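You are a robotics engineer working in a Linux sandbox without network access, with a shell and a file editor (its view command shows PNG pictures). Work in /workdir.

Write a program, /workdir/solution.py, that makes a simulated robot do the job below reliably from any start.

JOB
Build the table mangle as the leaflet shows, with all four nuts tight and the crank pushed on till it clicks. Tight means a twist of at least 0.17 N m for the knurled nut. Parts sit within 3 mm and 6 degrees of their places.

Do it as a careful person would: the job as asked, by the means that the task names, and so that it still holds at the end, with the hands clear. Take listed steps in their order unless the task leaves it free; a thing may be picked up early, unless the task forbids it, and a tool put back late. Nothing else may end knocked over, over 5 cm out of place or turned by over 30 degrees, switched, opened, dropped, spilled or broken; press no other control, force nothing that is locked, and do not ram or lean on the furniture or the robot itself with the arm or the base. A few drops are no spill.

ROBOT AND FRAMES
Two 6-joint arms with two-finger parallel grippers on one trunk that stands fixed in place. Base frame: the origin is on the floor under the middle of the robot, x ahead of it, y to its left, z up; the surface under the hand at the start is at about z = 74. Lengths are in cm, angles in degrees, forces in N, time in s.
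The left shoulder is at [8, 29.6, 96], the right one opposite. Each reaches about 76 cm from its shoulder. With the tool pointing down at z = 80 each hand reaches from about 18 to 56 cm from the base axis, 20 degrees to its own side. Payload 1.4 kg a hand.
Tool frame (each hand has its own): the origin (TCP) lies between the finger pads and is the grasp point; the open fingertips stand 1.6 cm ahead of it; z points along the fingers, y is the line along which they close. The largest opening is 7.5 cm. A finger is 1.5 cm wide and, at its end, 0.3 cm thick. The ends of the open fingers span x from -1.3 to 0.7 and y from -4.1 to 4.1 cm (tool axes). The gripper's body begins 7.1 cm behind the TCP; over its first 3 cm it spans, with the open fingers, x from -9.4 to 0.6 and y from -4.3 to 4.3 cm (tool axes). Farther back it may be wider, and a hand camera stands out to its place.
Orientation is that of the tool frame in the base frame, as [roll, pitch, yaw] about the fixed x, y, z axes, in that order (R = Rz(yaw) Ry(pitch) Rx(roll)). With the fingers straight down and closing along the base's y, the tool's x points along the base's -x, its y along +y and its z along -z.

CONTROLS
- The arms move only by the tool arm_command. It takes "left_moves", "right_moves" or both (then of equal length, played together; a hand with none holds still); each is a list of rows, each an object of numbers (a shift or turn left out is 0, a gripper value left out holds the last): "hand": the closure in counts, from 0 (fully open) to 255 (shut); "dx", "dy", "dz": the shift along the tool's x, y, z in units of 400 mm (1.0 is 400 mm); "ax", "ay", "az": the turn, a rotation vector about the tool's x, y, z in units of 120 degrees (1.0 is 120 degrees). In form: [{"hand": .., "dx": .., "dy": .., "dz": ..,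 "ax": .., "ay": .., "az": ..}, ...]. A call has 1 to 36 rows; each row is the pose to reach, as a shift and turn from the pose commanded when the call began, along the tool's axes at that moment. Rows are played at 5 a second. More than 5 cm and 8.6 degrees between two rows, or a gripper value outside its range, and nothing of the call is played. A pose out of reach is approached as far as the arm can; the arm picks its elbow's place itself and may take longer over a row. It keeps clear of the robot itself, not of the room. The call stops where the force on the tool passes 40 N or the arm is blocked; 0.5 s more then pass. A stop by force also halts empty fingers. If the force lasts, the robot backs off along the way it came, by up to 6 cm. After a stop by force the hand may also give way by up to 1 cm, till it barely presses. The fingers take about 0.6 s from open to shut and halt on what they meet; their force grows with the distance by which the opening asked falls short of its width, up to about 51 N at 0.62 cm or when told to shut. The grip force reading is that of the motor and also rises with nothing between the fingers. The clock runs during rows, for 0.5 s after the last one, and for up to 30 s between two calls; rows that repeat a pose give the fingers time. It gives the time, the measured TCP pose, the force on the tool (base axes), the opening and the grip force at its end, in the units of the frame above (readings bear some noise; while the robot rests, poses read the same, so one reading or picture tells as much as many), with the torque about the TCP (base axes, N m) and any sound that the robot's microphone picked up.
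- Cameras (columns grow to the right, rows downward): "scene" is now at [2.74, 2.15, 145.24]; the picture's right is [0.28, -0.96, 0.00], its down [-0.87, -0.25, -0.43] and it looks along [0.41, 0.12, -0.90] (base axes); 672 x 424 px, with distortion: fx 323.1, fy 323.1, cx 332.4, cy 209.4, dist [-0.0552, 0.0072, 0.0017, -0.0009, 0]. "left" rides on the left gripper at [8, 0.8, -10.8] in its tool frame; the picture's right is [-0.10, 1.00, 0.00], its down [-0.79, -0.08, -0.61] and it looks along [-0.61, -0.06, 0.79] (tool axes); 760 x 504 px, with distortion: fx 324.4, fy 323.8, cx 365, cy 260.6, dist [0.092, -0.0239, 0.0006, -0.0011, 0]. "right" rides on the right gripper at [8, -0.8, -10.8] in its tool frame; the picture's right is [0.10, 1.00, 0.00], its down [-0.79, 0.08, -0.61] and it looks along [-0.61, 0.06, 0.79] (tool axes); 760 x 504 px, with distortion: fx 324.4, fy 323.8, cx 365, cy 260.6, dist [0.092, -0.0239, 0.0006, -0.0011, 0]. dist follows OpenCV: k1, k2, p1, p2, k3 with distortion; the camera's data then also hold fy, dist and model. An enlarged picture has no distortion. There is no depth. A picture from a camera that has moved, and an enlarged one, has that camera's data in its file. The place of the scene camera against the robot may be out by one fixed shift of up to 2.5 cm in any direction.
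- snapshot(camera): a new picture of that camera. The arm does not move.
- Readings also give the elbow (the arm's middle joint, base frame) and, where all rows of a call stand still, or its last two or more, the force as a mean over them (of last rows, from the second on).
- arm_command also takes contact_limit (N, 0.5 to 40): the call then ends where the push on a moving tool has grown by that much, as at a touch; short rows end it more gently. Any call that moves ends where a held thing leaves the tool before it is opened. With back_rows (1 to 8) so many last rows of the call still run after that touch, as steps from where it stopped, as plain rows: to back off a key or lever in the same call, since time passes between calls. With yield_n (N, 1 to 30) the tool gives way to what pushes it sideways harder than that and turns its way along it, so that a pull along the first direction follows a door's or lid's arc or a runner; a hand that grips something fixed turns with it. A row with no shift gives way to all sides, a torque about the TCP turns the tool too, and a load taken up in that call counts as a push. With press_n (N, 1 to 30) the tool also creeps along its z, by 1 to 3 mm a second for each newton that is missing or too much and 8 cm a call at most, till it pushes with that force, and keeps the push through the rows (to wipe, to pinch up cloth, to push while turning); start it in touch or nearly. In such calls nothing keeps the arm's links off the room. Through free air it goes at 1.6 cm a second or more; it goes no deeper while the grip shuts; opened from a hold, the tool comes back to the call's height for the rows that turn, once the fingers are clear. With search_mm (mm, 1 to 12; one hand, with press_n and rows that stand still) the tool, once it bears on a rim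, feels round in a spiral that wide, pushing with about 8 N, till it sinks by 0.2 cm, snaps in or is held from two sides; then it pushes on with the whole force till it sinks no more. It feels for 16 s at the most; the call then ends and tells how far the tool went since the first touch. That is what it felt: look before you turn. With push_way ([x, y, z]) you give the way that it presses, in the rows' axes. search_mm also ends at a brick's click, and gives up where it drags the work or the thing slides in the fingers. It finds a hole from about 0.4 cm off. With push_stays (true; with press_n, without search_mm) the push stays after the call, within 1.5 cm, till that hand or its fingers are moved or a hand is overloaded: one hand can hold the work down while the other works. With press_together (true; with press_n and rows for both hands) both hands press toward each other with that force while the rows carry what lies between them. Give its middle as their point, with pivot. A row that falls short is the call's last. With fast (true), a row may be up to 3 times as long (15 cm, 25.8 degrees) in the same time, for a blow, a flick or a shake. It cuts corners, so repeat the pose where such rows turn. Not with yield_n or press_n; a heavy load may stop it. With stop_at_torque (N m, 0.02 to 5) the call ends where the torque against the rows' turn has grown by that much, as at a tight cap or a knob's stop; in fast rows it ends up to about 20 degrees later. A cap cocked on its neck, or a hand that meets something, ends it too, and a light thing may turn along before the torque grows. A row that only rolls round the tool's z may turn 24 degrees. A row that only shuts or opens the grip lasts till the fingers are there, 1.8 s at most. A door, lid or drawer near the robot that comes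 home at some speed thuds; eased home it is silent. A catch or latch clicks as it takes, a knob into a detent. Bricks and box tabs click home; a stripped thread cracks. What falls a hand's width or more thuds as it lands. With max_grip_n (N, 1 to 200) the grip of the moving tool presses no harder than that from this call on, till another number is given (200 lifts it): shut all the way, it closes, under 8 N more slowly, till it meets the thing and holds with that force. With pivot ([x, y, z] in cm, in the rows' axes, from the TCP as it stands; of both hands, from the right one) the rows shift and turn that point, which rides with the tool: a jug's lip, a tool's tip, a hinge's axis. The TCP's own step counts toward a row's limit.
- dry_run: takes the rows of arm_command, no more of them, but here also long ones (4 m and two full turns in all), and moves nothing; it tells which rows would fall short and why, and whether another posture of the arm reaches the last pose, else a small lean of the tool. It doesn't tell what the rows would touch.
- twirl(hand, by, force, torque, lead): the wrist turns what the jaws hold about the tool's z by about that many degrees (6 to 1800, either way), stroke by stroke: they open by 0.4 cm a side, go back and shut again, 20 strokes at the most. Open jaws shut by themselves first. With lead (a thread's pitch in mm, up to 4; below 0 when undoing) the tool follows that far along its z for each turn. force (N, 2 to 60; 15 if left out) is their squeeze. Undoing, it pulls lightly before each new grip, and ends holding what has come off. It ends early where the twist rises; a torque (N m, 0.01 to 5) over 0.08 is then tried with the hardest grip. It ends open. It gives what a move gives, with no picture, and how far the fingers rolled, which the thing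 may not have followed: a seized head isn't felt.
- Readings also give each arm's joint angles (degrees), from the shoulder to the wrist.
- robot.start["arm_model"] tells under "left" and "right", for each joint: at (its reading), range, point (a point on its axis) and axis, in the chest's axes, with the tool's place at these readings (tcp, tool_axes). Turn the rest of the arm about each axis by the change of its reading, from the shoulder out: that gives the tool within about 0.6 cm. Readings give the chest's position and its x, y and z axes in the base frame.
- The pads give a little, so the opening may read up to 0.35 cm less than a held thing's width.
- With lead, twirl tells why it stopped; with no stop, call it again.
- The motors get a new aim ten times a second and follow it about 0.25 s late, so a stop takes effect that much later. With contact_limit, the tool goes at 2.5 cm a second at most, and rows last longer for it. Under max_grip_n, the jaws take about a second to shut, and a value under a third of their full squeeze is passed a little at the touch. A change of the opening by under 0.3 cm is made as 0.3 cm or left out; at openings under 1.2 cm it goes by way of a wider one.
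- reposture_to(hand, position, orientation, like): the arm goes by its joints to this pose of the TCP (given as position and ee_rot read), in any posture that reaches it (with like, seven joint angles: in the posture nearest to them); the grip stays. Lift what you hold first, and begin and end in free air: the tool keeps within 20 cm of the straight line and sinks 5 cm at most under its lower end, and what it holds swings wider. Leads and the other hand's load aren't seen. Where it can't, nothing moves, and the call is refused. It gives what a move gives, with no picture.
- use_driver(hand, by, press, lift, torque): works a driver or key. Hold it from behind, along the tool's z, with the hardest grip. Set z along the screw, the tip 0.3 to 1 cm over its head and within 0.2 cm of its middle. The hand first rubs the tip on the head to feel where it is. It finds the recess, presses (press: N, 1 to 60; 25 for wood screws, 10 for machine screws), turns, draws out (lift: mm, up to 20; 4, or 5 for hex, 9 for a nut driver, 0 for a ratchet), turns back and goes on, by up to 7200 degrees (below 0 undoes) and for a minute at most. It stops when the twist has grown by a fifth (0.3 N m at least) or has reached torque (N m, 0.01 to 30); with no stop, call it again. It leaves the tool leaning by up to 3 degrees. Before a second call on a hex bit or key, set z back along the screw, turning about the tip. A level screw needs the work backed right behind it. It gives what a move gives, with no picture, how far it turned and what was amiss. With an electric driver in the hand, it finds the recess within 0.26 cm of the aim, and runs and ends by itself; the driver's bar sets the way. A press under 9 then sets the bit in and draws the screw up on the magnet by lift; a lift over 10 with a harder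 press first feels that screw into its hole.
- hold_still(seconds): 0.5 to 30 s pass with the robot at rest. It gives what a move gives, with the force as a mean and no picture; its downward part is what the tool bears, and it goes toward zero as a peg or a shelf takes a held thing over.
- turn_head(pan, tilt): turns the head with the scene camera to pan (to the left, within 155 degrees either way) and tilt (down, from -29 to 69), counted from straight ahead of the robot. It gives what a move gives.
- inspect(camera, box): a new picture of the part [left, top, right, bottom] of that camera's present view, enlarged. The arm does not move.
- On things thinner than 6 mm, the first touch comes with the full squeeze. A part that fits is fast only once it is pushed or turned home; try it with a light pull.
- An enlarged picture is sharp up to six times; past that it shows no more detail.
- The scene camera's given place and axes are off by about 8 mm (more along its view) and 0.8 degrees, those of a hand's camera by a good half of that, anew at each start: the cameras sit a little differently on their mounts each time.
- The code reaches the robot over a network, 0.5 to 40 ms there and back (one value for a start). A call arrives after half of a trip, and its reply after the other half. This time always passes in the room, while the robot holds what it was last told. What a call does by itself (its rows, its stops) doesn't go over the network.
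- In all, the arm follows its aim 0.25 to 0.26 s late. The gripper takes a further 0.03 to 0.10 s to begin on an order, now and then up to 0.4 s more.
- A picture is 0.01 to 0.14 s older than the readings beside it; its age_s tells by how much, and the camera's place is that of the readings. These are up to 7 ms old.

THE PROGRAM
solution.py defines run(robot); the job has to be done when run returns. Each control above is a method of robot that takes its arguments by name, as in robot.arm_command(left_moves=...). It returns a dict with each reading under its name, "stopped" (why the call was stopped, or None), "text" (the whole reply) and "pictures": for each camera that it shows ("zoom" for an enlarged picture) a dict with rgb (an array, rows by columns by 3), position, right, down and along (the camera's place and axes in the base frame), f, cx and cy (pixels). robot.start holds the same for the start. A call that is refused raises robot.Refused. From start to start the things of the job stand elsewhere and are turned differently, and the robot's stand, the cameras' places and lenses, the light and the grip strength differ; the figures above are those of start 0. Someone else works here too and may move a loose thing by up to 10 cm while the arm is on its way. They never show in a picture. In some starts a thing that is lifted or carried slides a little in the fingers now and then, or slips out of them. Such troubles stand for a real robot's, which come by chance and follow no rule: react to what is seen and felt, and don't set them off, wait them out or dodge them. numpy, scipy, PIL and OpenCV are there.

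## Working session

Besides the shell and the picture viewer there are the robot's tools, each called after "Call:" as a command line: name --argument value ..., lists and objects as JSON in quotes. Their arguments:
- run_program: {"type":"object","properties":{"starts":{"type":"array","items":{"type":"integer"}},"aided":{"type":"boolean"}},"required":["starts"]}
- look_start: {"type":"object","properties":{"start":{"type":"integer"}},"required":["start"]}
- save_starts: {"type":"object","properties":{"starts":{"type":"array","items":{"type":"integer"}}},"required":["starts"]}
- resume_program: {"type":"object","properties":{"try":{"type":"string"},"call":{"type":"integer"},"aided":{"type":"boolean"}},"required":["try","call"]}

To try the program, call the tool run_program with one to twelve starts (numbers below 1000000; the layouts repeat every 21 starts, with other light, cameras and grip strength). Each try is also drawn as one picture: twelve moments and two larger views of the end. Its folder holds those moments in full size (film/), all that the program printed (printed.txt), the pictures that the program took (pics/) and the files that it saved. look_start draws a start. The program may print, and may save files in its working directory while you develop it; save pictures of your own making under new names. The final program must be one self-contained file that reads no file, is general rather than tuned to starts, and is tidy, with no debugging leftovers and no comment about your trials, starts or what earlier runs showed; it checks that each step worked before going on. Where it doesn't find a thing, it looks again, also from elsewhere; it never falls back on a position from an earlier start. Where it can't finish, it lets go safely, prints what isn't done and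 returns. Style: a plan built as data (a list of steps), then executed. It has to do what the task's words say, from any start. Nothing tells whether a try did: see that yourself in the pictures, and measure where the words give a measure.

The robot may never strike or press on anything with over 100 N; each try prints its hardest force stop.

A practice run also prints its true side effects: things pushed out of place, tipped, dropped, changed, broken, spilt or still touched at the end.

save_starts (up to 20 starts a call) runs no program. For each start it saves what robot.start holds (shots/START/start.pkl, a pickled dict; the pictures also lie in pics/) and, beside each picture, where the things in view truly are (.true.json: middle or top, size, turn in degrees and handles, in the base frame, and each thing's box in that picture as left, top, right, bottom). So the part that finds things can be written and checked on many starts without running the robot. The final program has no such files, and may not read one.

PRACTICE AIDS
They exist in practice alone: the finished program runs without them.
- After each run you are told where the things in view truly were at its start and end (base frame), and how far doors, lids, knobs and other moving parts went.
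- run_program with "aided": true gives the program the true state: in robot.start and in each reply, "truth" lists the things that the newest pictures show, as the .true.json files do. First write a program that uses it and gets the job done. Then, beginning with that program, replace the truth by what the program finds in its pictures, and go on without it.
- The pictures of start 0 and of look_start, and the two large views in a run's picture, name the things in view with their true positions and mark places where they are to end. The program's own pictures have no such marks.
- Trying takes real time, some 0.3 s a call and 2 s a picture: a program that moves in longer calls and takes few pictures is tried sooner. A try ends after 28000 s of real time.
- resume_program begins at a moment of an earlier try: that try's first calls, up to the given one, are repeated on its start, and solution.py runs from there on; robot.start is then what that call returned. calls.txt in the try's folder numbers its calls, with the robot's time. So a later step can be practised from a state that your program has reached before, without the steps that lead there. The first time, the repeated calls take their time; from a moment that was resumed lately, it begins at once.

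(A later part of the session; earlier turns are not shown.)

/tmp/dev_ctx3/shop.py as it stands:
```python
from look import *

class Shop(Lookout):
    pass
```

Call:
run_program --starts '[42,46,56,60,43,44,48,49]' --aided true

```text
start 42: the program ran to its end; ended at 3719 s after 1936 calls; force stops 1, the hardest at 44 N; side effects: none; picture: runs/047_start42/film.png
truly, at the start (base frame, cm): mangle frame middle [53.8, 19.4, 84.7], turned 178.0 degrees; drip pan middle [40.2, 64.6, 75.0], turned 13.0 degrees; drive roller middle [45.3, 40.9, 77.4], turned 93.0 degrees; top roller middle [43.4, 49.5, 77.4], turned -87.0 degrees; wooden bearing middle [59.6, -6.9, 75.1], turned 80.0 degrees; brass bearing middle [46.0, -14.9, 76.1], turned -130.0 degrees; coil spring middle [47.6, 5.2, 75.3], turned -57.0 degrees; feed board middle [39.5, -12.0, 74.6], turned -90.0 degrees; wooden bearing middle [33.0, 30.3, 75.1], turned -175.0 degrees; brass bearing middle [45.7, -7.4, 76.1], turned -3.0 degrees; coil spring middle [24.3, -24.9, 76.2], turned -39.0 degrees; feed board middle [53.5, -12.0, 74.6], turned -90.0 degrees; top rail middle [24.8, 21.6, 75.9], turned 92.0 degrees; knurled nut middle [41.0, 6.1, 74.8], turned 132.0 degrees; knurled nut middle [34.9, -10.6, 75.1], turned 97.0 degrees; knurled nut middle [42.9, -24.3, 75.0], turned 77.0 degrees
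truly, at the end (base frame, cm): mangle frame middle [37.5, 17.6, 84.7], turned -136.0 degrees; drip pan middle [37.4, 17.6, 76.4], turned -136.0 degrees; drive roller middle [36.5, 16.5, 82.2], turned -46.0 degrees; top roller middle [37.6, 17.6, 87.1], turned 134.0 degrees; brass bearing middle [28.5, 9.0, 89.6], turned -136.0 degrees; coil spring middle [28.3, 9.1, 91.8], turned -178.0 degrees; feed board middle [42.5, 12.5, 83.0], turned -136.0 degrees; wooden bearing middle [28.6, 8.9, 80.7], turned 44.0 degrees; brass bearing middle [46.5, 26.3, 89.6], turned 44.0 degrees; coil spring middle [46.4, 26.4, 91.8], turned -26.0 degrees; feed board middle [32.7, 22.6, 83.0], turned -136.0 degrees; top rail middle [37.4, 17.6, 95.2], turned 44.0 degrees; knurled nut middle [30.5, 6.8, 94.9], turned -61.0 degrees; knurled nut middle [31.5, 49.8, 74.8], turned -19.0 degrees; knurled nut middle [26.5, 11.0, 94.9], turned 91.0 degrees; knurled nut middle [48.5, 24.1, 94.9], turned -158.0 degrees

start 46: the program ran to its end; ended at 4205 s after 2326 calls; force stops 1, the hardest at 48 N; side effects: none; picture: runs/047_start46/film.png
truly, at the start (base frame, cm): mangle frame middle [49.6, 22.8, 84.7], turned -86.0 degrees; drip pan middle [34.5, 67.7, 75.0], turned 6.0 degrees; drive roller middle [38.4, 44.0, 77.4], turned 89.0 degrees; top roller middle [37.0, 52.7, 77.4], turned -91.0 degrees; wooden bearing middle [64.3, 0.0, 75.1], turned 121.0 degrees; brass bearing middle [61.6, -13.0, 76.1], turned 5.0 degrees; coil spring middle [48.0, 0.9, 75.3], turned 83.0 degrees; feed board middle [39.5, -12.0, 74.6], turned -90.0 degrees; wooden bearing middle [46.9, -19.0, 75.1], turned 76.0 degrees; brass bearing middle [47.7, -27.7, 76.1],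 turned -48.0 degrees; coil spring middle [43.6, -9.8, 75.3], turned -8.0 degrees; feed board middle [53.5, -12.0, 74.6], turned -90.0 degrees; top rail middle [28.9, 18.3, 75.9], turned 105.0 degrees; knurled nut middle [26.1, -11.6, 75.7], turned -121.0 degrees; knurled nut middle [30.8, -19.3, 75.7], turned 18.0 degrees; knurled nut middle [37.9, -31.2, 74.8], turned 109.0 degrees
truly, at the end (base frame, cm): mangle frame middle [42.4, 21.0, 84.7], turned -115.0 degrees; drip pan middle [42.4, 21.0, 76.4], turned -115.0 degrees; drive roller middle [41.8, 20.0, 82.2], turned -25.0 degrees; top roller middle [42.4, 21.2, 87.1], turned 155.0 degrees; wooden bearing middle [37.1, 9.8, 80.7], turned -115.0 degrees; brass bearing middle [37.1, 9.7, 89.6], turned 65.0 degrees; feed board middle [48.8, 18.1, 83.0], turned -115.0 degrees; wooden bearing middle [47.8, 32.4, 80.7], turned 65.0 degrees; brass bearing middle [47.8, 32.4, 89.6], turned 65.0 degrees; coil spring middle [47.8, 32.4, 91.8], turned -48.0 degrees; feed board middle [36.1, 23.9, 83.0], turned -115.0 degrees; top rail middle [42.4, 21.2, 95.2], turned -115.0 degrees; knurled nut middle [39.7, 8.5, 94.9], turned -12.0 degrees; knurled nut middle [50.3, 31.1, 94.9], turned 19.0 degrees; knurled nut middle [45.1, 33.6, 94.9], turned -23.0 degrees; knurled nut middle [34.4, 11.0, 94.9], turned 23.0 degrees

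start 56: the program ran to its end; ended at 3680 s after 1954 calls; force stops 0; side effects: none; picture: runs/047_start56/film.png
truly, at the start (base frame, cm): mangle frame middle [60.5, 16.4, 84.7], turned 179.0 degrees; drip pan middle [34.0, 67.3, 75.0], turned -114.0 degrees; drive roller middle [52.5, 35.0, 77.4], turned 88.0 degrees; top roller middle [51.4, 43.8, 77.4], turned -92.0 degrees; wooden bearing middle [47.4, -26.7, 75.1], turned -35.0 degrees; brass bearing middle [32.8, -15.7, 77.0], turned 133.0 degrees; coil spring middle [20.8, -17.1, 75.3], turned 16.0 degrees; feed board middle [39.5, -12.0, 74.6], turned -90.0 degrees; wooden bearing middle [37.1, 16.6, 75.1], turned 144.0 degrees; brass bearing middle [38.9, 8.0, 76.1], turned -54.0 degrees; coil spring middle [48.6, -9.3, 75.3], turned -19.0 degrees; feed board middle [56.9, -11.5, 74.6], turned -103.0 degrees; top rail middle [27.3, 22.1, 75.9], turned -88.0 degrees; knurled nut middle [40.5, -29.7, 74.8], turned -38.0 degrees; knurled nut middle [44.8, -0.9, 74.8], turned -69.0 degrees; knurled nut middle [44.3, -21.6, 74.8], turned 86.0 degrees
truly, at the end (base frame, cm): mangle frame middle [33.9, 23.8, 84.7], turned 113.0 degrees; drip pan middle [33.9, 23.7, 76.4], turned 113.0 degrees; drive roller middle [34.5, 22.5, 82.2], turned -157.0 degrees; top roller middle [34.0, 23.8, 87.1], turned 23.0 degrees; wooden bearing middle [29.1, 35.3, 80.7], turned -67.0 degrees; brass bearing middle [29.1, 35.3, 89.6], turned 113.0 degrees; coil spring middle [38.7, 12.2, 91.8], turned 8.0 degrees; feed board middle [40.4, 26.5, 83.0], turned -68.0 degrees; wooden bearing middle [38.7, 12.2, 80.7], turned 113.0 degrees; brass bearing middle [38.7, 12.2, 89.6], turned -67.0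 degrees; coil spring middle [29.2, 35.2, 91.8], turned 4.0 degrees; feed board middle [27.4, 21.2, 83.0], turned -67.0 degrees; top rail middle [34.0, 23.8, 95.2], turned 112.0 degrees; knurled nut middle [36.0, 11.2, 94.9], turned -11.0 degrees; knurled nut middle [41.4, 13.4, 94.9], turned -49.0 degrees; knurled nut middle [26.4, 34.2, 94.9], turned 47.0 degrees

start 60: the program ran to its end; ended at 3763 s after 2029 calls; force stops 0; side effects: none; picture: runs/047_start60/film.png
truly, at the start (base frame, cm): mangle frame middle [52.9, 10.4, 84.7], turned 87.0 degrees; drive roller middle [56.3, 31.9, 77.4], turned 84.0 degrees; top roller middle [55.8, 40.8, 77.4], turned -96.0 degrees; wooden bearing middle [49.1, -22.5, 75.1], turned -19.0 degrees; brass bearing middle [53.2, -9.4, 76.1], turned -134.0 degrees; coil spring middle [50.5, -15.9, 75.3], turned -167.0 degrees; feed board middle [43.4, -21.5, 74.6], turned -89.0 degrees; wooden bearing middle [64.6, -31.9, 75.1], turned 141.0 degrees; brass bearing middle [65.9, -12.1, 76.1], turned -49.0 degrees; coil spring middle [30.5, -27.2, 76.2], turned -127.0 degrees; feed board middle [55.2, -34.1, 74.6], turned -90.0 degrees; top rail middle [35.4, 11.8, 75.9], turned -97.0 degrees; knurled nut middle [36.9, -29.0, 75.7], turned 46.0 degrees; knurled nut middle [62.1, -18.1, 74.8], turned -19.0 degrees; knurled nut middle [66.5, -25.2, 74.8], turned -113.0 degrees; knurled nut middle [31.9, -35.5, 75.1], turned -2.0 degrees
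truly, at the end (base frame, cm): mangle frame middle [40.5, 12.4, 84.7], turned 66.0 degrees; drip pan middle [40.4, 12.4, 76.4], turned 66.0 degrees; drive roller middle [40.0, 11.2, 82.2], turned -24.0 degrees; top roller middle [40.6, 12.4, 87.1], turned 156.0 degrees; wooden bearing middle [35.4, 1.1, 80.7], turned 66.0 degrees; brass bearing middle [35.4, 1.1, 89.6], turned -114.0 degrees; coil spring middle [35.4, 1.0, 91.8], turned 78.0 degrees; feed board middle [46.9, 9.5, 83.0], turned -114.0 degrees; wooden bearing middle [45.6, 23.9, 80.7], turned -114.0 degrees; brass bearing middle [45.6, 23.9, 89.6], turned -114.0 degrees; coil spring middle [30.5, -27.4, 76.2], turned -127.0 degrees; feed board middle [34.1, 15.2, 83.0], turned -114.0 degrees; top rail middle [40.5, 12.4, 95.2], turned -114.0 degrees; knurled nut middle [43.0, 25.0, 94.9], turned 20.0 degrees; knurled nut middle [38.1, -0.2, 94.9], turned -64.0 degrees; knurled nut middle [32.8, 2.2, 94.9], turned -150.0 degrees

start 43: the program ran to its end; ended at 3208 s after 1716 calls; force stops 0; side effects: none; picture: runs/047_start43/film.png
truly, at the start (base frame, cm): mangle frame middle [60.8, 16.9, 84.7], turned 95.0 degrees; drip pan middle [45.7, 63.7, 75.0], turned -151.0 degrees; drive roller middle [48.9, 38.4, 77.4], turned 86.0 degrees; top roller middle [48.2, 47.2, 77.4], turned -94.0 degrees; wooden bearing middle [44.4, 6.4, 75.1], turned 17.0 degrees; brass bearing middle [70.1, -21.7, 76.1], turned 161.0 degrees; coil spring middle [46.3, -0.1, 75.3], turned 96.0 degrees; feed board middle [49.5, -17.0, 74.6], turned -90.0 degrees; wooden bearing middle [31.1, -11.6, 75.7], turned -55.0 degrees; brass bearing middle [41.4, -35.3, 76.1], turned 123.0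 degrees; coil spring middle [55.3, -28.3, 75.3], turned 29.0 degrees; feed board middle [63.5, -17.0, 74.6], turned -90.0 degrees; top rail middle [36.2, 15.0, 75.9], turned -93.0 degrees; knurled nut middle [56.9, -20.7, 74.8], turned -148.0 degrees; knurled nut middle [40.3, -11.3, 75.7], turned -114.0 degrees; knurled nut middle [36.7, -28.4, 75.7], turned -92.0 degrees
truly, at the end (base frame, cm): mangle frame middle [41.1, 17.0, 84.7], turned 80.0 degrees; drip pan middle [41.1, 17.0, 76.4], turned -100.0 degrees; drive roller middle [40.9, 15.8, 82.2], turned -10.0 degrees; top roller middle [41.1, 17.1, 87.1], turned 170.0 degrees; wooden bearing middle [39.1, 4.8, 80.7], turned 80.0 degrees; brass bearing middle [43.3, 29.4, 89.6], turned 80.0 degrees; coil spring middle [43.3, 29.3, 91.8], turned -34.0 degrees; feed board middle [48.1, 15.9, 83.0], turned -100.0 degrees; wooden bearing middle [43.3, 29.4, 80.7], turned -100.0 degrees; brass bearing middle [39.0, 4.8, 89.6], turned 80.0 degrees; coil spring middle [39.1, 4.8, 91.8], turned -59.0 degrees; feed board middle [34.3, 18.2, 83.0], turned -100.0 degrees; top rail middle [41.1, 17.0, 95.2], turned -99.0 degrees; knurled nut middle [36.1, 5.2, 94.9], turned -125.0 degrees; knurled nut middle [41.9, 4.2, 94.9], turned -136.0 degrees; knurled nut middle [40.4, 29.8, 94.9], turned -109.0 degrees

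start 44: the program ran to its end; ended at 4028 s after 2079 calls; force stops 2, the hardest at 46 N; side effects: none; picture: runs/047_start44/film.png
truly, at the start (base frame, cm): mangle frame middle [56.2, 41.4, 84.7], turned -172.0 degrees; drive roller middle [44.2, 57.6, 77.4], turned 90.0 degrees; top roller middle [42.9, 66.3, 77.4], turned -90.0 degrees; wooden bearing middle [34.8, -2.7, 76.0], turned 33.0 degrees; brass bearing middle [50.6, 19.1, 76.1], turned -91.0 degrees; coil spring middle [64.1, -6.6, 75.3], turned 112.0 degrees; feed board middle [44.5, 13.6, 74.6], turned -92.0 degrees; wooden bearing middle [45.0, -20.3, 75.1], turned -31.0 degrees; brass bearing middle [52.2, -14.3, 76.1], turned -32.0 degrees; coil spring middle [44.6, -14.3, 75.3], turned 172.0 degrees; feed board middle [57.6, 5.6, 74.6], turned -92.0 degrees; top rail middle [32.0, 36.4, 75.9], turned -85.0 degrees; knurled nut middle [33.1, 18.2, 74.8], turned 10.0 degrees; knurled nut middle [29.1, -7.2, 75.7], turned 117.0 degrees; knurled nut middle [32.8, 7.9, 75.7], turned -95.0 degrees; knurled nut middle [38.2, 18.0, 74.8], turned 119.0 degrees
truly, at the end (base frame, cm): mangle frame middle [36.0, 35.3, 84.7], turned -79.0 degrees; drip pan middle [36.0, 35.3, 76.4], turned -78.0 degrees; drive roller middle [36.4, 33.9, 82.2], turned 11.0 degrees; top roller middle [36.0, 35.2, 87.1], turned 11.0 degrees; wooden bearing middle [38.6, 23.1, 80.7], turned 101.0 degrees; brass bearing middle [38.5, 23.1, 89.6], turned -79.0 degrees; coil spring middle [33.6, 47.6, 91.8], turned -150.0 degrees; feed board middle [43.0, 36.6, 83.0], turned 101.0 degrees; brass bearing middle [33.6, 47.6, 89.6], turned -79.0 degrees; coil spring middle [38.6, 23.1,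 91.8], turned -158.0 degrees; feed board middle [29.2, 33.8, 83.0], turned 101.0 degrees; top rail middle [36.1, 35.2, 95.2], turned 102.0 degrees; knurled nut middle [36.4, 48.1, 94.9], turned -96.0 degrees; knurled nut middle [41.4, 23.6, 94.9], turned 85.0 degrees; knurled nut middle [35.7, 22.5, 94.9], turned -27.0 degrees; knurled nut middle [30.7, 47.0, 94.9], turned 106.0 degrees

start 48: the program ran to its end; ended at 3128 s after 1710 calls; force stops 0; side effects: none; picture: runs/047_start48/film.png
truly, at the start (base frame, cm): mangle frame middle [57.8, 28.7, 84.7], turned -169.0 degrees; drip pan middle [27.7, 72.2, 75.0], turned -30.0 degrees; drive roller middle [38.5, 47.2, 77.4], turned 88.0 degrees; top roller middle [37.5, 55.9, 77.4], turned -92.0 degrees; wooden bearing middle [19.1, -21.5, 75.5], turned 93.0 degrees; brass bearing middle [44.5, 10.5, 76.1], turned 172.0 degrees; coil spring middle [36.6, 8.8, 75.3], turned -64.0 degrees; feed board middle [38.9, -19.2, 74.6], turned 93.0 degrees; wooden bearing middle [32.2, -19.7, 75.1], turned -88.0 degrees; brass bearing middle [29.2, -9.4, 76.5], turned 159.0 degrees; coil spring middle [36.6, -0.4, 75.3], turned -70.0 degrees; feed board middle [47.1, -9.1, 74.6], turned -93.0 degrees; top rail middle [19.4, 24.6, 75.9], turned 91.0 degrees; knurled nut middle [21.9, -16.1, 75.7], turned 135.0 degrees; knurled nut middle [35.6, 4.7, 74.8], turned 94.0 degrees; knurled nut middle [55.0, -0.6, 74.8], turned 20.0 degrees
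truly, at the end (base frame, cm): mangle frame middle [42.4, 25.3, 84.7], turned -95.0 degrees; drip pan middle [42.4, 25.2, 76.4], turned 85.0 degrees; drive roller middle [42.3, 24.0, 82.2], turned 175.0 degrees; top roller middle [42.5, 25.4, 87.1], turned -5.0 degrees; wooden bearing middle [41.3, 12.8, 80.7], turned -95.0 degrees; brass bearing middle [41.4, 12.8, 89.6], turned -95.0 degrees; coil spring middle [43.6, 37.7, 91.8], turned -58.0 degrees; feed board middle [49.4, 24.7, 83.0], turned -95.0 degrees; wooden bearing middle [43.4, 37.7, 80.7], turned 85.0 degrees; brass bearing middle [43.5, 37.7, 89.6], turned -95.0 degrees; coil spring middle [41.4, 12.7, 91.8], turned -133.0 degrees; feed board middle [35.4, 25.9, 83.0], turned 85.0 degrees; top rail middle [19.4, 24.6, 75.9], turned 91.0 degrees; knurled nut middle [38.5, 13.1, 94.9], turned -125.0 degrees; knurled nut middle [44.2, 12.6, 94.9], turned 109.0 degrees; knurled nut middle [46.4, 37.5, 94.9], turned 20.0 degrees

start 49: the program ran to its end; ended at 1144 s after 640 calls; force stops 1, the hardest at 42 N; side effects: none; picture: runs/047_start49/film.png
truly, at the start (base frame, cm): mangle frame middle [46.8, 14.6, 84.7], turned 167.0 degrees; drip pan middle [32.2, 58.0, 75.0], turned 18.0 degrees; drive roller middle [47.1, 35.9, 77.4], turned 92.0 degrees; top roller middle [45.4, 44.5, 77.4], turned -88.0 degrees; wooden bearing middle [54.7, -5.0, 75.1], turned -40.0 degrees; brass bearing middle [41.8, -10.4, 76.1], turned -25.0 degrees; coil spring middle [38.3, -29.7, 75.3], turned -132.0 degrees; feed board middle [34.5, -17.0, 74.6], turned -90.0 degrees; wooden bearing middle [43.0, -22.3, 75.1], turned -94.0 degrees; brass bearing middle [21.4, -23.9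, 77.0], turned -59.0 degrees; coil spring middle [22.8, -36.2, 75.3], turned -87.0 degrees; feed board middle [48.5, -17.0, 74.6], turned -90.0 degrees; top rail middle [23.1, 26.4, 75.9], turned 87.0 degrees; knurled nut middle [18.7, 2.3, 74.8], turned 40.0 degrees; knurled nut middle [34.7, -44.5, 74.8], turned -56.0 degrees; knurled nut middle [42.9, -31.6, 74.8], turned 108.0 degrees
truly, at the end (base frame, cm): mangle frame middle [35.0, 13.2, 84.7], turned -142.0 degrees; drip pan middle [35.9, 12.5, 76.9], turned -141.0 degrees; drive roller middle [47.1, 35.9, 77.4], turned 92.0 degrees; top roller middle [45.4, 44.5, 77.4], turned -88.0 degrees; wooden bearing middle [54.7, -5.0, 75.1], turned -40.0 degrees; brass bearing middle [39.8, -18.5, 76.1], turned -26.0 degrees; coil spring middle [38.3, -29.7, 75.3], turned -132.0 degrees; feed board middle [34.5, -17.0, 74.6], turned -90.0 degrees; wooden bearing middle [43.0, -22.3, 75.1], turned -94.0 degrees; brass bearing middle [21.4, -23.9, 77.0], turned -59.0 degrees; coil spring middle [22.8, -36.2, 75.3], turned -87.0 degrees; feed board middle [48.5, -17.0, 74.6], turned -90.0 degrees; top rail middle [33.0, 69.8, 75.9], turned 0.0 degrees; knurled nut middle [18.7, 2.3, 74.8], turned 40.0 degrees; knurled nut middle [34.7, -44.5, 74.8], turned -56.0 degrees; knurled nut middle [42.9, -31.6, 74.8], turned 108.0 degrees
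```

```bash
cd /workdir; for r in 42 46 56 60 43 44 48 49; do echo "== $r $(grep END runs/047_start$r/log.txt)"; awk '/STEP/{s=$3} /TROUBLE|FAILED/{$1="";m=s":"$0; gsub(/TROUBLE |the /,"",m); if(m==p)n++; else {if(p)printf "%s%s; ",substr(p,1,60),(n>1?" x"n:""); p=m;n=1}} END{print substr(p,1,60),(n>1?" x"n:"")}' runs/047_start$r/log.txt | cut -c1-1300; done
```

```text
== 42 c1936 END real=6072
14: knurled nut lies otherwise than it seemed; 16: knurled nut has missed its pin; 16: left arm was stopped: stopped in row 4 (left hand): held; 16: knurled nut lies otherwise than it seemed; 16: no grip is to be had on knurled nut x3; 16: knurled nut lies otherwise than it seemed; 16: knurled nut lies other way round; 16: knurled nut lies otherwise than it seemed; 16: FAILED 16 knurled nut lies otherwise than it seemed; 18: no grip is to be had on knurled nut; 18: knurled nut lies other way round; 18: no grip is to be had on knurled nut x7; 18: FAILED 18 no grip is to be had on knurled nut; 19: no grip is to be had on knurled nut x9; 19: FAILED 19 no grip is to be had on knurled nut; 22: crank has been moved x9; 22: FAILED 22 crank has been moved; 23: crank has been moved x9; 23: FAILED 23 crank has been moved; 25: Traceback (most recent call last): x9; 25: FAILED 25 'NoneType' object has no attribute 'T' 
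== 46 c2326 END real=6850
2: wooden bearing lies other way round; 3: wooden bearing lies otherwise than it seemed x2; 7: left arm was stopped: stopped in row 5 (left hand): held ; 8: left arm was stopped: stopped in row 8 (left hand): force; 8: no free way for left arm; 8: brass bearing has been moved; 11: right arm does not get where it is sent; 11: top rail has been moved; 14: knurled nut has missed its pin; 15: nut does not come tight; 18: knurled nut lies otherwise than it seemed; 20: feed board does not sit in its place; 22: no grip is to be had on crank; 22: crank does not go in x2; 25: a part does not stay where it is pushed 
== 56 c1954 END real=6094
6: frame is not where it was; 23: crank does not click; 25: no free way for left arm  x6
== 60 c2029 END real=6274
10: spring lies otherwise than it seemed; 10: spring is no longer where it was; 10: spring lies otherwise than it seemed; 10: spring is no longer where it was; 10: spring lies otherwise than it seemed; 10: spring is no longer where it was; 10: spring lies otherwise than it seemed; 10: spring is no longer where it was; 10: spring lies otherwise than it seemed; 10: FAILED 10 spring lies otherwise than it seemed; 11: no grip is to be had on top rail x2; 12: knurled nut lies other way round; 12: knurled nut lies otherwise than it seemed; 16: no grip is to be had on knurled nut; 18: knurled nut is out of reach x4; 22: crank is no longer where it was x2; 22: no grip is to be had on crank; 22: crank does not go in  x2
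== 43 c1716 END real=5237
1: drip pan lies badly in fingers; 11: top rail is no longer where it was; 11: right arm does not get where it is sent; 11: top rail has been moved; 21: no grip is to be had on feed board; 22: no grip is to be had on crank 
== 44 c2079 END real=6146
: no free way for right arm; 1: no grip is to be had on drip pan x4; 1: drip pan does not sit in its place; 3: left arm was stopped: stopped in row 27 (left hand): held; 10: frame is not where it was x2; 16: fingers met something on their way round knurled nut; 16: knurled nut has been moved; 21: a straight move leaves reach of arm; 21: left arm was stopped: stopped in row 5 (left hand): held; 22: no grip is to be had on crank; 22: crank is no longer where it was; 22: no grip is to be had on crank x7; 22: FAILED 22 no grip is to be had on crank; 23: no grip is to be had on crank x9; 23: FAILED 23 no grip is to be had on crank; 25: Traceback (most recent call last): x9; 25: FAILED 25 'NoneType' object has no attribute 'T' 
== 48 c1710 END real=4934
2: wooden bearing lies otherwise than it seemed; 8: brass bearing lies otherwise than it seemed; 11: top rail is out of reach x9; 11: FAILED 11 top rail is out of reach; 20: feed board has been moved; 24: end of top roller is not to be made out 
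== 49 c640 END real=1924
1: drip pan lies badly in fingers; 1: drip pan does not sit in its place x2; 1: drip pan has been moved x3; 1: drip pan is no longer where it was x3; 1: FAILED 1 drip pan is no longer where it was 
```

```bash
cd /workdir; grep -n 'STEP 1 ' runs/047_start49/log.txt; W=140 ./L 047_start49 250 640 ' (sided|room|rest|side|missing|small|frame|drag|way|ways|dragged|align|held|ERR|gripped|roller|crank) ' | awk '/STEP 1/{on=1} on' | awk '/ rock /{n++; if(n%10!=2&&n%10!=5&&n%10!=8)next} {print}' | head -62
```

```text
154:c343 STEP 1 fit drip pan
c343 STEP 1 fit drip pan
c343 legs drip pan 1 .60 left leans -.01 0 [32.48 58.15 75.00] [35.04 13.20 75.40]
c346 refine drip pan .53 [-.18 -.09 0] .06 #51
c346 confirm drip pan .71 1.00
c349 refine drip pan .50 [0 .02 -.02] .03 #52
c363 TROUBLE the drip pan lies badly in the fingers
c371 legs drip pan 1 .93 left leans -10 -9.86 [28.00 53.00 75.00] [35.09 13.10 75.36]
c374 refine drip pan .47 [-.14 -.22 -.01] .13 #68
c374 confirm drip pan .69 1.00
c377 refine drip pan .50 [.03 .01 -.01] .04 #69
c412 rock [-.36 .28 1.29 8.63 3.78 -.59] [-.52 1.30 1.39]
c415 rock [.70 .15 .85 8.67 -1.67 -.18] [1.08 -1.20 2.81]
c419 rock [.63 -.29 .48 .47 -2.13 -1.73] [.93 1.68 -1.51]
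c421 rocked [-.48 .06 .22 -.23 1.70 -1.01] [.40 3.10 4.50]
c423 in? [-.43 .18 .42 -.22 .94 -1.10]
c427 fitted drip pan .57 [.11 -.07 .45 -9.77 .76 -.90] #104
c427 verify .57 (1.00 .16 9.84)
c431 fitted drip pan .45 [.01 -.03 .66 -.21 .59 -1.39] #107
c431 verify .45 (0.77 .03 1.53)
c435 fitted drip pan .52 [.01 -.05 .65 .12 1.03 -1.05] #110
c435 verify .52 (0.83 .06 1.47)
c435 TROUBLE the drip pan does not sit in its place
c435 legs drip pan 1 .67 left leans -10.97 -9.94 [35.00 13.13 77.06] [35.05 13.10 75.42]
c438 refine drip pan .58 [.93 .20 -.04] .08 #111
c441 refine drip pan .36 [.05 -.01 .09] .36 #112
c475 rock [-.18 -.03 1.39 7.68 3.18 .30] [.17 .25 3.10]
c478 rock [.70 -.07 1.00 7.93 -1.71 .41] [.65 -.76 3.61]
c482 rock [.64 -2.02 .64 -3.96 -1.99 -.36] [-.01 -1.00 -1.20]
c484 rocked [-.65 1.52 .49 3.39 2.00 .05] [-.10 -.60 6.20]
c486 in? [-.58 1.74 .32 3.54 1.35 -.02]
c490 fitted drip pan .22 [.06 .11 .30 -6.57 .21 .29] #143
c490 verify .22 (0.63 .24 6.58)
c494 fitted drip pan .20 [.08 .05 .02 -.31 -.56 .74] #146
c494 verify .20 (0.13 .08 .98)
c498 fitted drip pan .18 [-.01 .01 .31 .36 -.73 .60] #149
c498 verify .18 (0.46 .03 1.01)
c498 TROUBLE the drip pan does not sit in its place
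c513 small
c517 small
c520 small
c520 legs drip pan 1 .94 left leans -10.03 -10 [12.41 54.13 74.92] [35.07 13.11 75.40]
c523 refine drip pan .11 [-1.27 -.68 0] 2.94 #153
c523 confirm drip pan .32 1.00
c526 refine drip pan .08 [0 0 0] .17 #154
c527 TROUBLE the drip pan has been moved
c539 small
c542 small
c545 small
c548 small
c548 legs drip pan 1 4.64 left leans 10.02 10 [11.58 51.87 75.01] [35.07 13.11 75.40]
c551 refine drip pan .26 [-.69 .96 .05] .51 #159
c551 confirm drip pan .46 1.00
c554 refine drip pan .07 [-.14 0 -.07] .06 #160
c555 TROUBLE the drip pan has been moved
c567 small
c570 small
c570 legs drip pan 1 1.94 left leans 5.00 5.00 [11.95 57.47 74.99] [35.07 13.11 75.40]
c573 refine drip pan .25 [-.91 .84 .04] .25 #163
c573 confirm drip pan .45 1.00
c576 refine drip pan .07 [-.11 0 -.06] .13 #164
c577 TROUBLE the drip pan has been moved
c590 small
```

```bash
cd /workdir; ls; wc -l dev/{geo,kin,parts,space,arm,see,find,look,shop,move,job}.py; ls runs | tail -12; cat L
```

```text
L
bak
dev
pics
runs
shots
solution.py
start0
   517 dev/geo.py
   106 dev/kin.py
   188 dev/parts.py
   109 dev/space.py
   367 dev/arm.py
   296 dev/see.py
   133 dev/find.py
   238 dev/look.py
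   333 dev/shop.py
   429 dev/move.py
   562 dev/job.py
  3278 total
046_start34
046_start35
046_start36
046_start39
047_start42
047_start43
047_start44
047_start46
047_start48
047_start49
047_start56
047_start60
#!/bin/bash
# L run-pattern from to [exclude-regex]
cd /workdir; d=$(ls -d runs/$1|tail -1); awk -v a=${2:-0} -v b=${3:-99999} '{n=substr($1,2)+0; if ($1 ~ /^c[0-9]+$/) on=(n>=a&&n<=b); if(on) print}' $d/log.txt | grep -v -e ' large ' -e ' sight ' | grep -E -v "${4:-XXXX}" | sed 's/-0\.00/0/g; s/0\.00/0/g; s/ 0\./ ./g; s/-0\./-./g; s/\[0\./[./g; s/wooden bearing/wood/; s/brass bearing/brass/; s/knurled nut/nut/; s/sag .*//' | cut -c1-${W:-170}
```

```bash
cd /workdir/dev; cat shop.py
```

```text
from look import *

# ---------------------------------------------------------------- taking and putting

UP = np.array([0., 0, 1])
BETWEEN_PADS = line_of(np.array([0, 0, -0.3]), np.array([0, 0, 1.3]), 0.2)
REGRIP_COST, TIPPED_COST, SHUNNED_COST, BLIND_COST = 6., 1.5, 4., 4.


def lean_of(T):
    """How far tools lean forward about their closing line."""
    return np.degrees(np.arctan2(-T[..., 2, 0], -T[..., 2, 2]))


def off_table(T):
    """Tools turned back into the leans that keep the hand off the table."""
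    excess = lean_of(T) - np.clip(lean_of(T), -30, 50)
    out = np.array(T)
    out[..., :3, :3] = T[..., :3, :3] @ spin(1, np.radians(excess))
    return out, np.abs(excess)


def over(T, height):
    """Poses of the tool above some grips, in the plane of the pads."""
    out = np.array(T)
    out[..., :3, 3] += unit(UP - T[..., 2, 1, None] * T[..., :3, 1]) * height
    return out


def least_score(kind):
    """How well a close picture has to bear out a thing of some kind."""
    return 0.2 if kind is SPRING else 0.28


def between_pads(in_hand, grip):
    """The nearest pose in the hand that the pads allow: that of the grip but for a slide and a swing."""
    return twist(untwist(in_hand @ grip) * (1, 0, 1, 0, 1, 0)) @ inv(grip)


class Station:
    """A pose of a part, and what each turn and grip costs each arm there; infinite where it cannot be used.

    A loose part is lifted from there, any other goes through some motions."""

    def __init__(self, kind, T, arms, relief, motions=None, spare=None, cost=0.):
        loose = motions is None
        self.kind, self.T, self.arms, self.relief, self.way = kind, T, arms, relief, UP if loose else unit(motions[1, :3, 3])
        self.openings = np.minimum(FULL_OPENING, kind.widths + (spare or kind.spare))
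        tools = T @ kind.turns[:, None] @ kind.grips
        tools, self.tipped = off_table(tools) if loose else (tools, np.zeros(tools.shape[:2]))
        roll, lean = np.abs(tools[..., 2, 1]), np.abs(lean_of(tools))
        self.usable = (self.tipped < (20 if kind.small else 3)) & (roll < 0.55) & (lean < 51)
        tools = tools[self.usable]
        self.paths = np.array([over(tools, height) for height in (0, 1.5, 3.5, 6)]) if loose else motions[:, None] @ tools
        self.paths[..., 2, 3] += self.tipped[self.usable] / 50
        base = (cost + kind.costs / 2 + (lean / 25) ** 2 + 8 * roll + TIPPED_COST * (self.tipped > 3))[self.usable]
        self.costs, self.checked = np.full((len(arms),) + roll.shape, np.inf), [False] * len(arms)
        for costs, arm in zip(self.costs, arms):
            room = arm.joints(self.paths[[0, *range(3, len(self.paths))]])[1].min(0, initial=99)
            cramped = (0.25 if loose else 0.7) * np.maximum(0, 12 - room)
            costs[self.usable] = np.where(room > 2.5, base + cramped + SHUNNED_COST * arm.shuns(self.paths[0]), np.inf)

    def check(self, k):
        """Rules out the grips with which an arm would touch something, or its camera would look the wrong way."""
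        arm, costs = self.arms[k], self.costs[k][self.usable]
        openings = np.broadcast_to(self.openings, self.usable.shape)[self.usable]
        for opening in np.unique(openings):
            index = np.nonzero(np.isfinite(costs) & (openings == opening))[0]
            q = arm.joints(self.paths[:, index])[0]
            for margin, cost in ((0., np.inf), (0.15, 0.8), (0.4, 0.3)):
                costs[index[~arm.free(q, self.relief, opening, margin, shy=False).all(0)]] += cost
        cameras = self.paths[-1] @ arm.mount
        eyes = cameras[:, :3, 3]
        costs += BLIND_COST * ROBOT_BODY.blocks(apply(self.T, self.kind.shape.centre) + 0 * eyes, eyes, 0.5)
        if self.kind.small:
            sights = np.linspace(self.paths[-2, :, :3, 3] - UP, (self.paths[-2] @ arm.mount)[:, :3, 3], 16, axis=1)
            costs += BLIND_COST / 2 * ~self.relief.clear(sights[:, 2:], 0.5, 0)
        costs[cameras[:, :3, 2] @ self.way > 0.1] = np.inf
        self.costs[k][self.usable], self.checked[k] = costs, True

    def taking(self):
        return np.where(self.tipped > 3, np.inf, self.costs)


def cheapest(stations, extra=0.):
    """The station, and the numbers of the arm, the turn and the grip, that cost least."""
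    while True:
        station = min(stations, key=lambda s: (s.costs + extra).min())
        k, turn, g = np.unravel_index(np.argmin(station.costs + extra), station.costs.shape)
        if not np.isfinite((station.costs + extra)[k, turn, g]):
            raise NoGrip(f'no pose of the hand suits the {station.kind.name}')
        if station.checked[k]:
            return station, k, turn, g
        station.check(k)


def cheapest_legs(start, stops, goals):
    """Carries (arm's number, grip, from, to) from the start to one of the goals, by way of at most three stops."""
    while True:
        layers, totals = [[start]], []
        lying, back = np.zeros(1), []
        for _ in range(4 if stops else 1):
            held = lying[:, None, None] + np.array([s.taking().min(1) for s in layers[-1]])
            done = held.min(0) + np.array([s.costs.min(1) for s in goals])
            totals.append((done.min(), len(layers), np.unravel_index(np.argmin(done), done.shape)))
            back.append(held.argmin(0))
            if stops:
                put = (held.min(0) + np.array([s.costs.min(1) for s in stops])).reshape(len(stops), -1)
                lying = put.min(1) + REGRIP_COST
                back.append(np.array(np.unravel_index(put.argmin(1), held.shape[1:])).T)
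                layers.append(stops)
        total, count, (index, k, g) = min(totals, key=lambda t: t[0])
        if not np.isfinite(total):
            return None, total
        legs, end = [], goals[index]
        for n in reversed(range(count)):
            index = back[2 * n][k, g]
            legs.insert(0, (k, g, layers[n][index], end))
            if n:
                end, (k, g) = stops[index], back[2 * n - 1][index]
        unchecked = [(s, k) for k, _, *ends in legs for s in ends if not s.checked[k]]
        if not unchecked:
            return legs, total
        unchecked[0][0].check(unchecked[0][1])


class Shop(Lookout):
    """Takes things up and puts them down."""

    def pictured(self, arm, thing, spare):
        return arm.look(apply(thing.T, thing.shape.corners), spare)

    def refine(self, thing, views, spread):
        """Brings the pose of a thing that lies still up to date."""
        steps = np.arange(-2, 3) * spread / 2
        hold = stiffness((spread, spread, 0.2), (1.2, 1.2, 8 * spread + 1), pose(thing.T[:3, :3].T, thing.shape.centre))
        starts = [shift(a, b) @ thing.T for a in steps for b in steps] if spread > 0.3 else [thing.T]
        score, T, _ = best_fit(views, thing.shape, starts, hold, max(0.1, spread / 3), self.cover(thing), 4, 0.04, thing.T)
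        trace('refine', thing.kind.name, score, T[:3, 3] - thing.T[:3, 3], gap(T, thing.T)[1], view=views[0], items=[(thing.shape, T)])  #DEV
        thing.T = slid_toward(views[0], thing.shape, T, thing.centre, 1 + 5 * spread) if thing.kind is SPRING else T
        return score

    def lose(self, thing, arm=None):
        """Strikes a thing off the map, and looks for it from where an arm stands."""
        self.things.remove(thing)
        self.seen &= np.linalg.norm((self.grid - thing.centre)[..., :2], axis=-1) > 14 + thing.shape.radius
        self.last_place, self.dropped = thing.centre, thing.kind.small and self.in_frame(thing)
        if arm and thing.kind.small:
            arm.open(FULL_OPENING)
            self.take_in(self.scan(arm.look(), self.ground(thing.centre), arm.tint, detail=13),
                         lambda point: self.scan(arm.look(point[None], 3.5), point, arm.tint), 35)

    def rival(self, scan, thing):
        """The small part that a scan shows best near a thing, or None."""
        found = self.identify(scan, thing.kind.paint, thing.centre, 1., 4)
        for point in scan.blobs(thing.kind.paint):
            if 0.8 < np.linalg.norm((point - thing.centre)[:2]) < 3.5 and not (found and found.score > 0.5):
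                found = max(found, self.identify(scan, thing.kind.paint, point, 1., 4), key=lambda t: t.score if t else 0)
        return found

    def confirm(self, arm, thing):
        """Looks closely at a loose thing. Raises Trouble if it does not lie as the map had it."""
        kind, before = thing.kind, thing.T
        view = self.pictured(arm, thing, 2.5)
        scan = self.scan(view, thing.centre, arm.tint, thing, detail=28 if kind.small else 18)
        thing.score, shown = self.refine(thing, [view], 0.8 if kind.small else 1.), 1.
        if not self.in_frame(thing):
            thing.score, shown = scan.agreement(kind, thing.T, 0.04 if kind.small else 0.07)
            found = self.rival(scan, thing) if kind.small and shown > 0.5 else None
            if found and found.kind is NUT and collar_misread(view, found.T):
                found.score -= 0.15
            trace('confirm', kind.name, thing.score, shown, *([found.kind.name, found.score, likeness(kind, found.T, thing.T)] if found else []))  #DEV
            if found and found.score > max(0.25, thing.score + 0.03):
                if kind is WOOD and found.T[:3, 2] @ before[:3, 2] < -0.5:
                    found.T = WOOD.turned_over(found.T)
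                T = found.kind.nearest(found.T, before)
                if found.kind is not kind or gap(T, before)[1] > 14:
                    self.things[self.things.index(thing)] = found
                    raise Trouble(f'the {kind.name} lies otherwise than it seemed')
                thing.score, thing.T = found.score, T
                self.refine(thing, [view], 0.2)
        if shown < 0.2:
            thing.T = before
        elif thing.score < least_score(kind):
            thing.T = before
            self.lose(thing, arm)
            raise Trouble(f'the {kind.name} is no longer where it was')
        elif likeness(kind, thing.T, before) > (2 if kind.small else 2.5):
            raise Trouble(f'the {kind.name} has been moved')
        elif shown > 0.8 and (kind is WOOD and seat_misread(view, thing.T) or kind is NUT and collar_misread(view, thing.T)):
            thing.T = kind.turned_over(thing.T)
            raise Trouble(f'the {kind.name} lies the other way round')

    def check_grip(self, arm):
        """Raises Trouble if the held thing has left the fingers."""
        if arm['width'] < arm.width - 0.6:
            thing, arm.held = arm.held, None
            thing.T = arm.T @ arm.in_hand
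            self.lose(thing, arm)
            raise Trouble(f'the {thing.kind.name} has slipped out of the fingers')

    def take(self, arm, thing, grip, width):
        """Grips a thing after looking at it again, and lifts it."""
        kind = thing.kind
        arm.shunned.append(thing.T @ grip)
        self.go(arm, over(thing.T @ grip, 6), width + kind.spare)
        arm.shunned.pop()
        self.confirm(arm, thing)
        arm.shunned.append(thing.T @ grip)
        arm.reach(over(thing.T @ grip, 2.2))
        before, view = thing.T, self.pictured(arm, thing, 0.8)
        if len(in_sight(view, thing.shape, thing.T)[0]) > 40 and self.refine(thing, [view], 0.15) < least_score(kind):
            thing.T = before
            arm.withdraw(over(arm.aim, 4))
            self.lose(thing, arm)
            raise Trouble(f'the {kind.name} has been moved')
        if not arm.feel(thing.T @ grip) or gap(arm.T, thing.T @ grip)[0] > 0.6:
            arm.commanded = arm.measured
            arm.withdraw(over(arm.aim, 6))
            raise Trouble(f'the fingers met something on their way round the {kind.name}')
        arm.close()
        trace('gripped', kind.name, arm['width'], arm['finger_force'], untwist(inv(thing.T @ grip) @ arm.T) * UNITS)  #DEV
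        if abs(arm['width'] + 0.1 - width) > 0.4:
            arm.open(width + kind.spare)
            arm.withdraw(over(arm.aim, 6))
            raise Trouble(f'the fingers did not close on the {kind.name}')
        arm.shunned.pop()
        arm.held, arm.grip, arm.width, arm.in_hand = thing, grip, arm['width'], between_pads(inv(arm.T) @ thing.T, grip)
        arm.destination = arm.T
        arm.withdraw(over(arm.aim, 4))
        self.check_grip(arm)

    def hold_of(self, arm, slide, swing):
        """What is known of a held thing's pose: the pads fix it but for a slide and a swing between them."""
        return stiffness((slide, 0.04, slide), (0.6, swing, 0.6), inv(arm.in_hand))

    def see_held(self, arm, views, slide):
        """Measures how a thing lies in the fingers. Returns whether it was made out."""
        thing, T = arm.held, views[0].tool
        steps = np.arange(-1, 2) if slide > 0.2 else [0]
        swings = np.arange(-2, 3) * 6 * slide if slide > (0.6 if thing.kind is SPRING else 0.2) else [0]
        swings = np.arange(-48, 49, 12) if thing.kind is NUT and slide > 1 else swings
        in_hand = between_pads(arm.in_hand, arm.grip) if slide > 0.2 else arm.in_hand
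        starts = [T @ shift(a * slide, 0, b * slide) @ turn_y(c) @ in_hand for a in steps for b in steps for c in swings]
        hold = self.hold_of(arm, slide, 0.3 if thing.kind is SPRING else 20 * slide)
        score, U, _ = best_fit(views, thing.shape, starts, hold, max(0.06, slide / 3), self.cover(thing), 5, 0.035, T @ in_hand)
        trace('held', thing.kind.name, score, untwist(inv(T) @ U @ arm.grip) * UNITS, view=views[-1], items=[(thing.shape, U), (self.frame.shape, self.frame.T)])  #DEV
        if score < (0.45 if slide < 0.2 else 0.38 if slide < 1 else 0.25) + 0.12 * (thing.kind is NUT):
            return False
        if thing.kind.small and thing.shape.distance(apply(inv(U) @ T, BETWEEN_PADS)).min() > 0.3:
            return False
        if thing.kind is SPRING:
            U = slid_toward(views[0], thing.shape, U, apply(T @ arm.in_hand, thing.shape.centre), 2.5)
        thing.T, arm.in_hand = U, inv(T) @ U
        return True

    def put(self, arm, T):
        """Sets the held thing down at a pose on the table."""
        thing = arm.held
        for height in (4, 0):
            goals = [off_table(U)[0] for U in (T @ inv(arm.in_hand), *between(T @ inv(arm.in_hand), T @ arm.grip, 9., 5.))]
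            goals = [raised(U, height + TABLE + 0.03 - apply(U @ arm.in_hand, thing.shape.corners)[:, 2].min()) for U in goals]
            goal = next((U for U in goals if arm.joints(U)[1] > 1), goals[-1])
            if height:
                self.go(arm, goal)
                self.check_grip(arm)
                thing.T = arm.T @ arm.in_hand
                views = [self.pictured(arm, thing, 2.)]
                any(self.see_held(arm, views, slide) for slide in (0.4, 1.2))
        arm.feel(goal)
        thing.T, arm.held = T, None
        arm.open(arm.width + thing.kind.spare)
        arm.withdraw(over(arm.aim, 6))

    def put_down(self, arm):
        """Sets the held thing down on the nearest bare spot that suits the grip."""
        thing, relief = arm.held, self.relief()
        thing.T = arm.T @ arm.in_hand
        others = np.full((2, 1, len(thing.kind.grips)), np.inf)
        others[self.arms.index(arm), :, np.argmin(np.abs(thing.kind.grips - arm.grip).sum((1, 2)))] = 0
        stop, _, turn, _ = cheapest([Station(thing.kind, T, self.arms, relief, cost=c) for c, T in self.free_poses(thing)], others)
        self.put(arm, stop.T @ thing.kind.turns[turn])

    def free_poses(self, thing, keep_off=(), count=420):
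        """Poses in which a thing could be set down on bare table within reach, each with a cost."""
        kind, relief = thing.kind, Relief([(t.shape, t.T) for t in self.things if t is not thing] + list(keep_off))
        spots = self.grid[inset(self.outline, self.grid) > 3][::2]
        left, right = (np.interp(np.linalg.norm((spots - foot(side))[:, :2], axis=-1), (19, 25, 45, 56), (0, 1, 1, 0))
                       for side in SIDES)
        spots, ease = spots[left + right > 0], (left + right + 6 * left * right)[left + right > 0]
        lying = [turn_z(yaw) @ rest for rest in kind.stands for yaw in kind.yaws(rest, 30)]
        poses = []
        for R in lying:
            points = spots[:, None] + apply(R, kind.skin[::1 + len(kind.skin) // 90]) * (1, 1, 0)
            room = sum((relief.under(points, margin) < TABLE + 0.05).all(1) for margin in (1.4, 3., 5.))
            weight = ease * room ** 2 * (inset(self.outline, points).min(1) > 1.5)
            for k in np.argsort(self.rng.exponential(size=len(spots)) / (weight + 1e-9))[:min(60, count // len(lying))]:
                if weight[k]:
                    poses.append((0.4 * (3 - room[k]) + np.linalg.norm(spots[k] - thing.centre) / 80, shift(*spots[k]) @ R))
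        return poses

    def legs_for(self, things, goals):
        """The thing that is best got to one of some stations, and its carries."""
        starts = [Station(t.kind, t.T, self.arms, self.relief(t)) for t in things]
        ways = [cheapest_legs(start, [], goals) for start in starts]
        for k, (thing, start) in enumerate(zip(things, starts)):
            if min(cost for _, cost in ways) > REGRIP_COST + 1 and np.isfinite(start.taking()).any():
                stops = [Station(thing.kind, T, self.arms, start.relief, cost=c) for c, T in self.free_poses(thing)]
                ways[k] = cheapest_legs(start, stops, goals)
        k = int(np.argmin([cost for _, cost in ways]))
        if ways[k][0] is None:
            raise NoGrip(f'no grip is to be had on the {things[0].kind.name}')
        return things[k], starts[k], *ways[k]

    def bring(self, things, goals):
        """Gets one of some things into a hand with a grip that suits one of some stations, regripping if need be.

        Returns the arm, the station and the pose that the thing is to have there."""
        kind = things[0].kind
        for _ in range(7):
            thing, start, legs, cost = self.legs_for(things, goals)
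            k, g, _, end = legs[0]
            arm, grip, width = self.arms[k], kind.grips[g], kind.widths[g]
            thing.T = thing.T @ kind.turns[np.argmin(start.taking()[k, :, g])]
            T = end.T @ kind.turns[np.argmin(end.costs[k, :, g])]
            trace('legs', kind.name, len(legs), cost, arm.side, 'leans', lean_of(thing.T @ grip), lean_of(T @ grip), thing.centre, T[:3, 3])  #DEV
            self.take(arm, thing, grip, width)
            arm.destination = T @ grip
            if len(legs) == 1:
                return arm, end, T
            self.put(arm, T)
            things = [thing]
        raise Trouble(f'the {kind.name} does not come to lie as it should')
```

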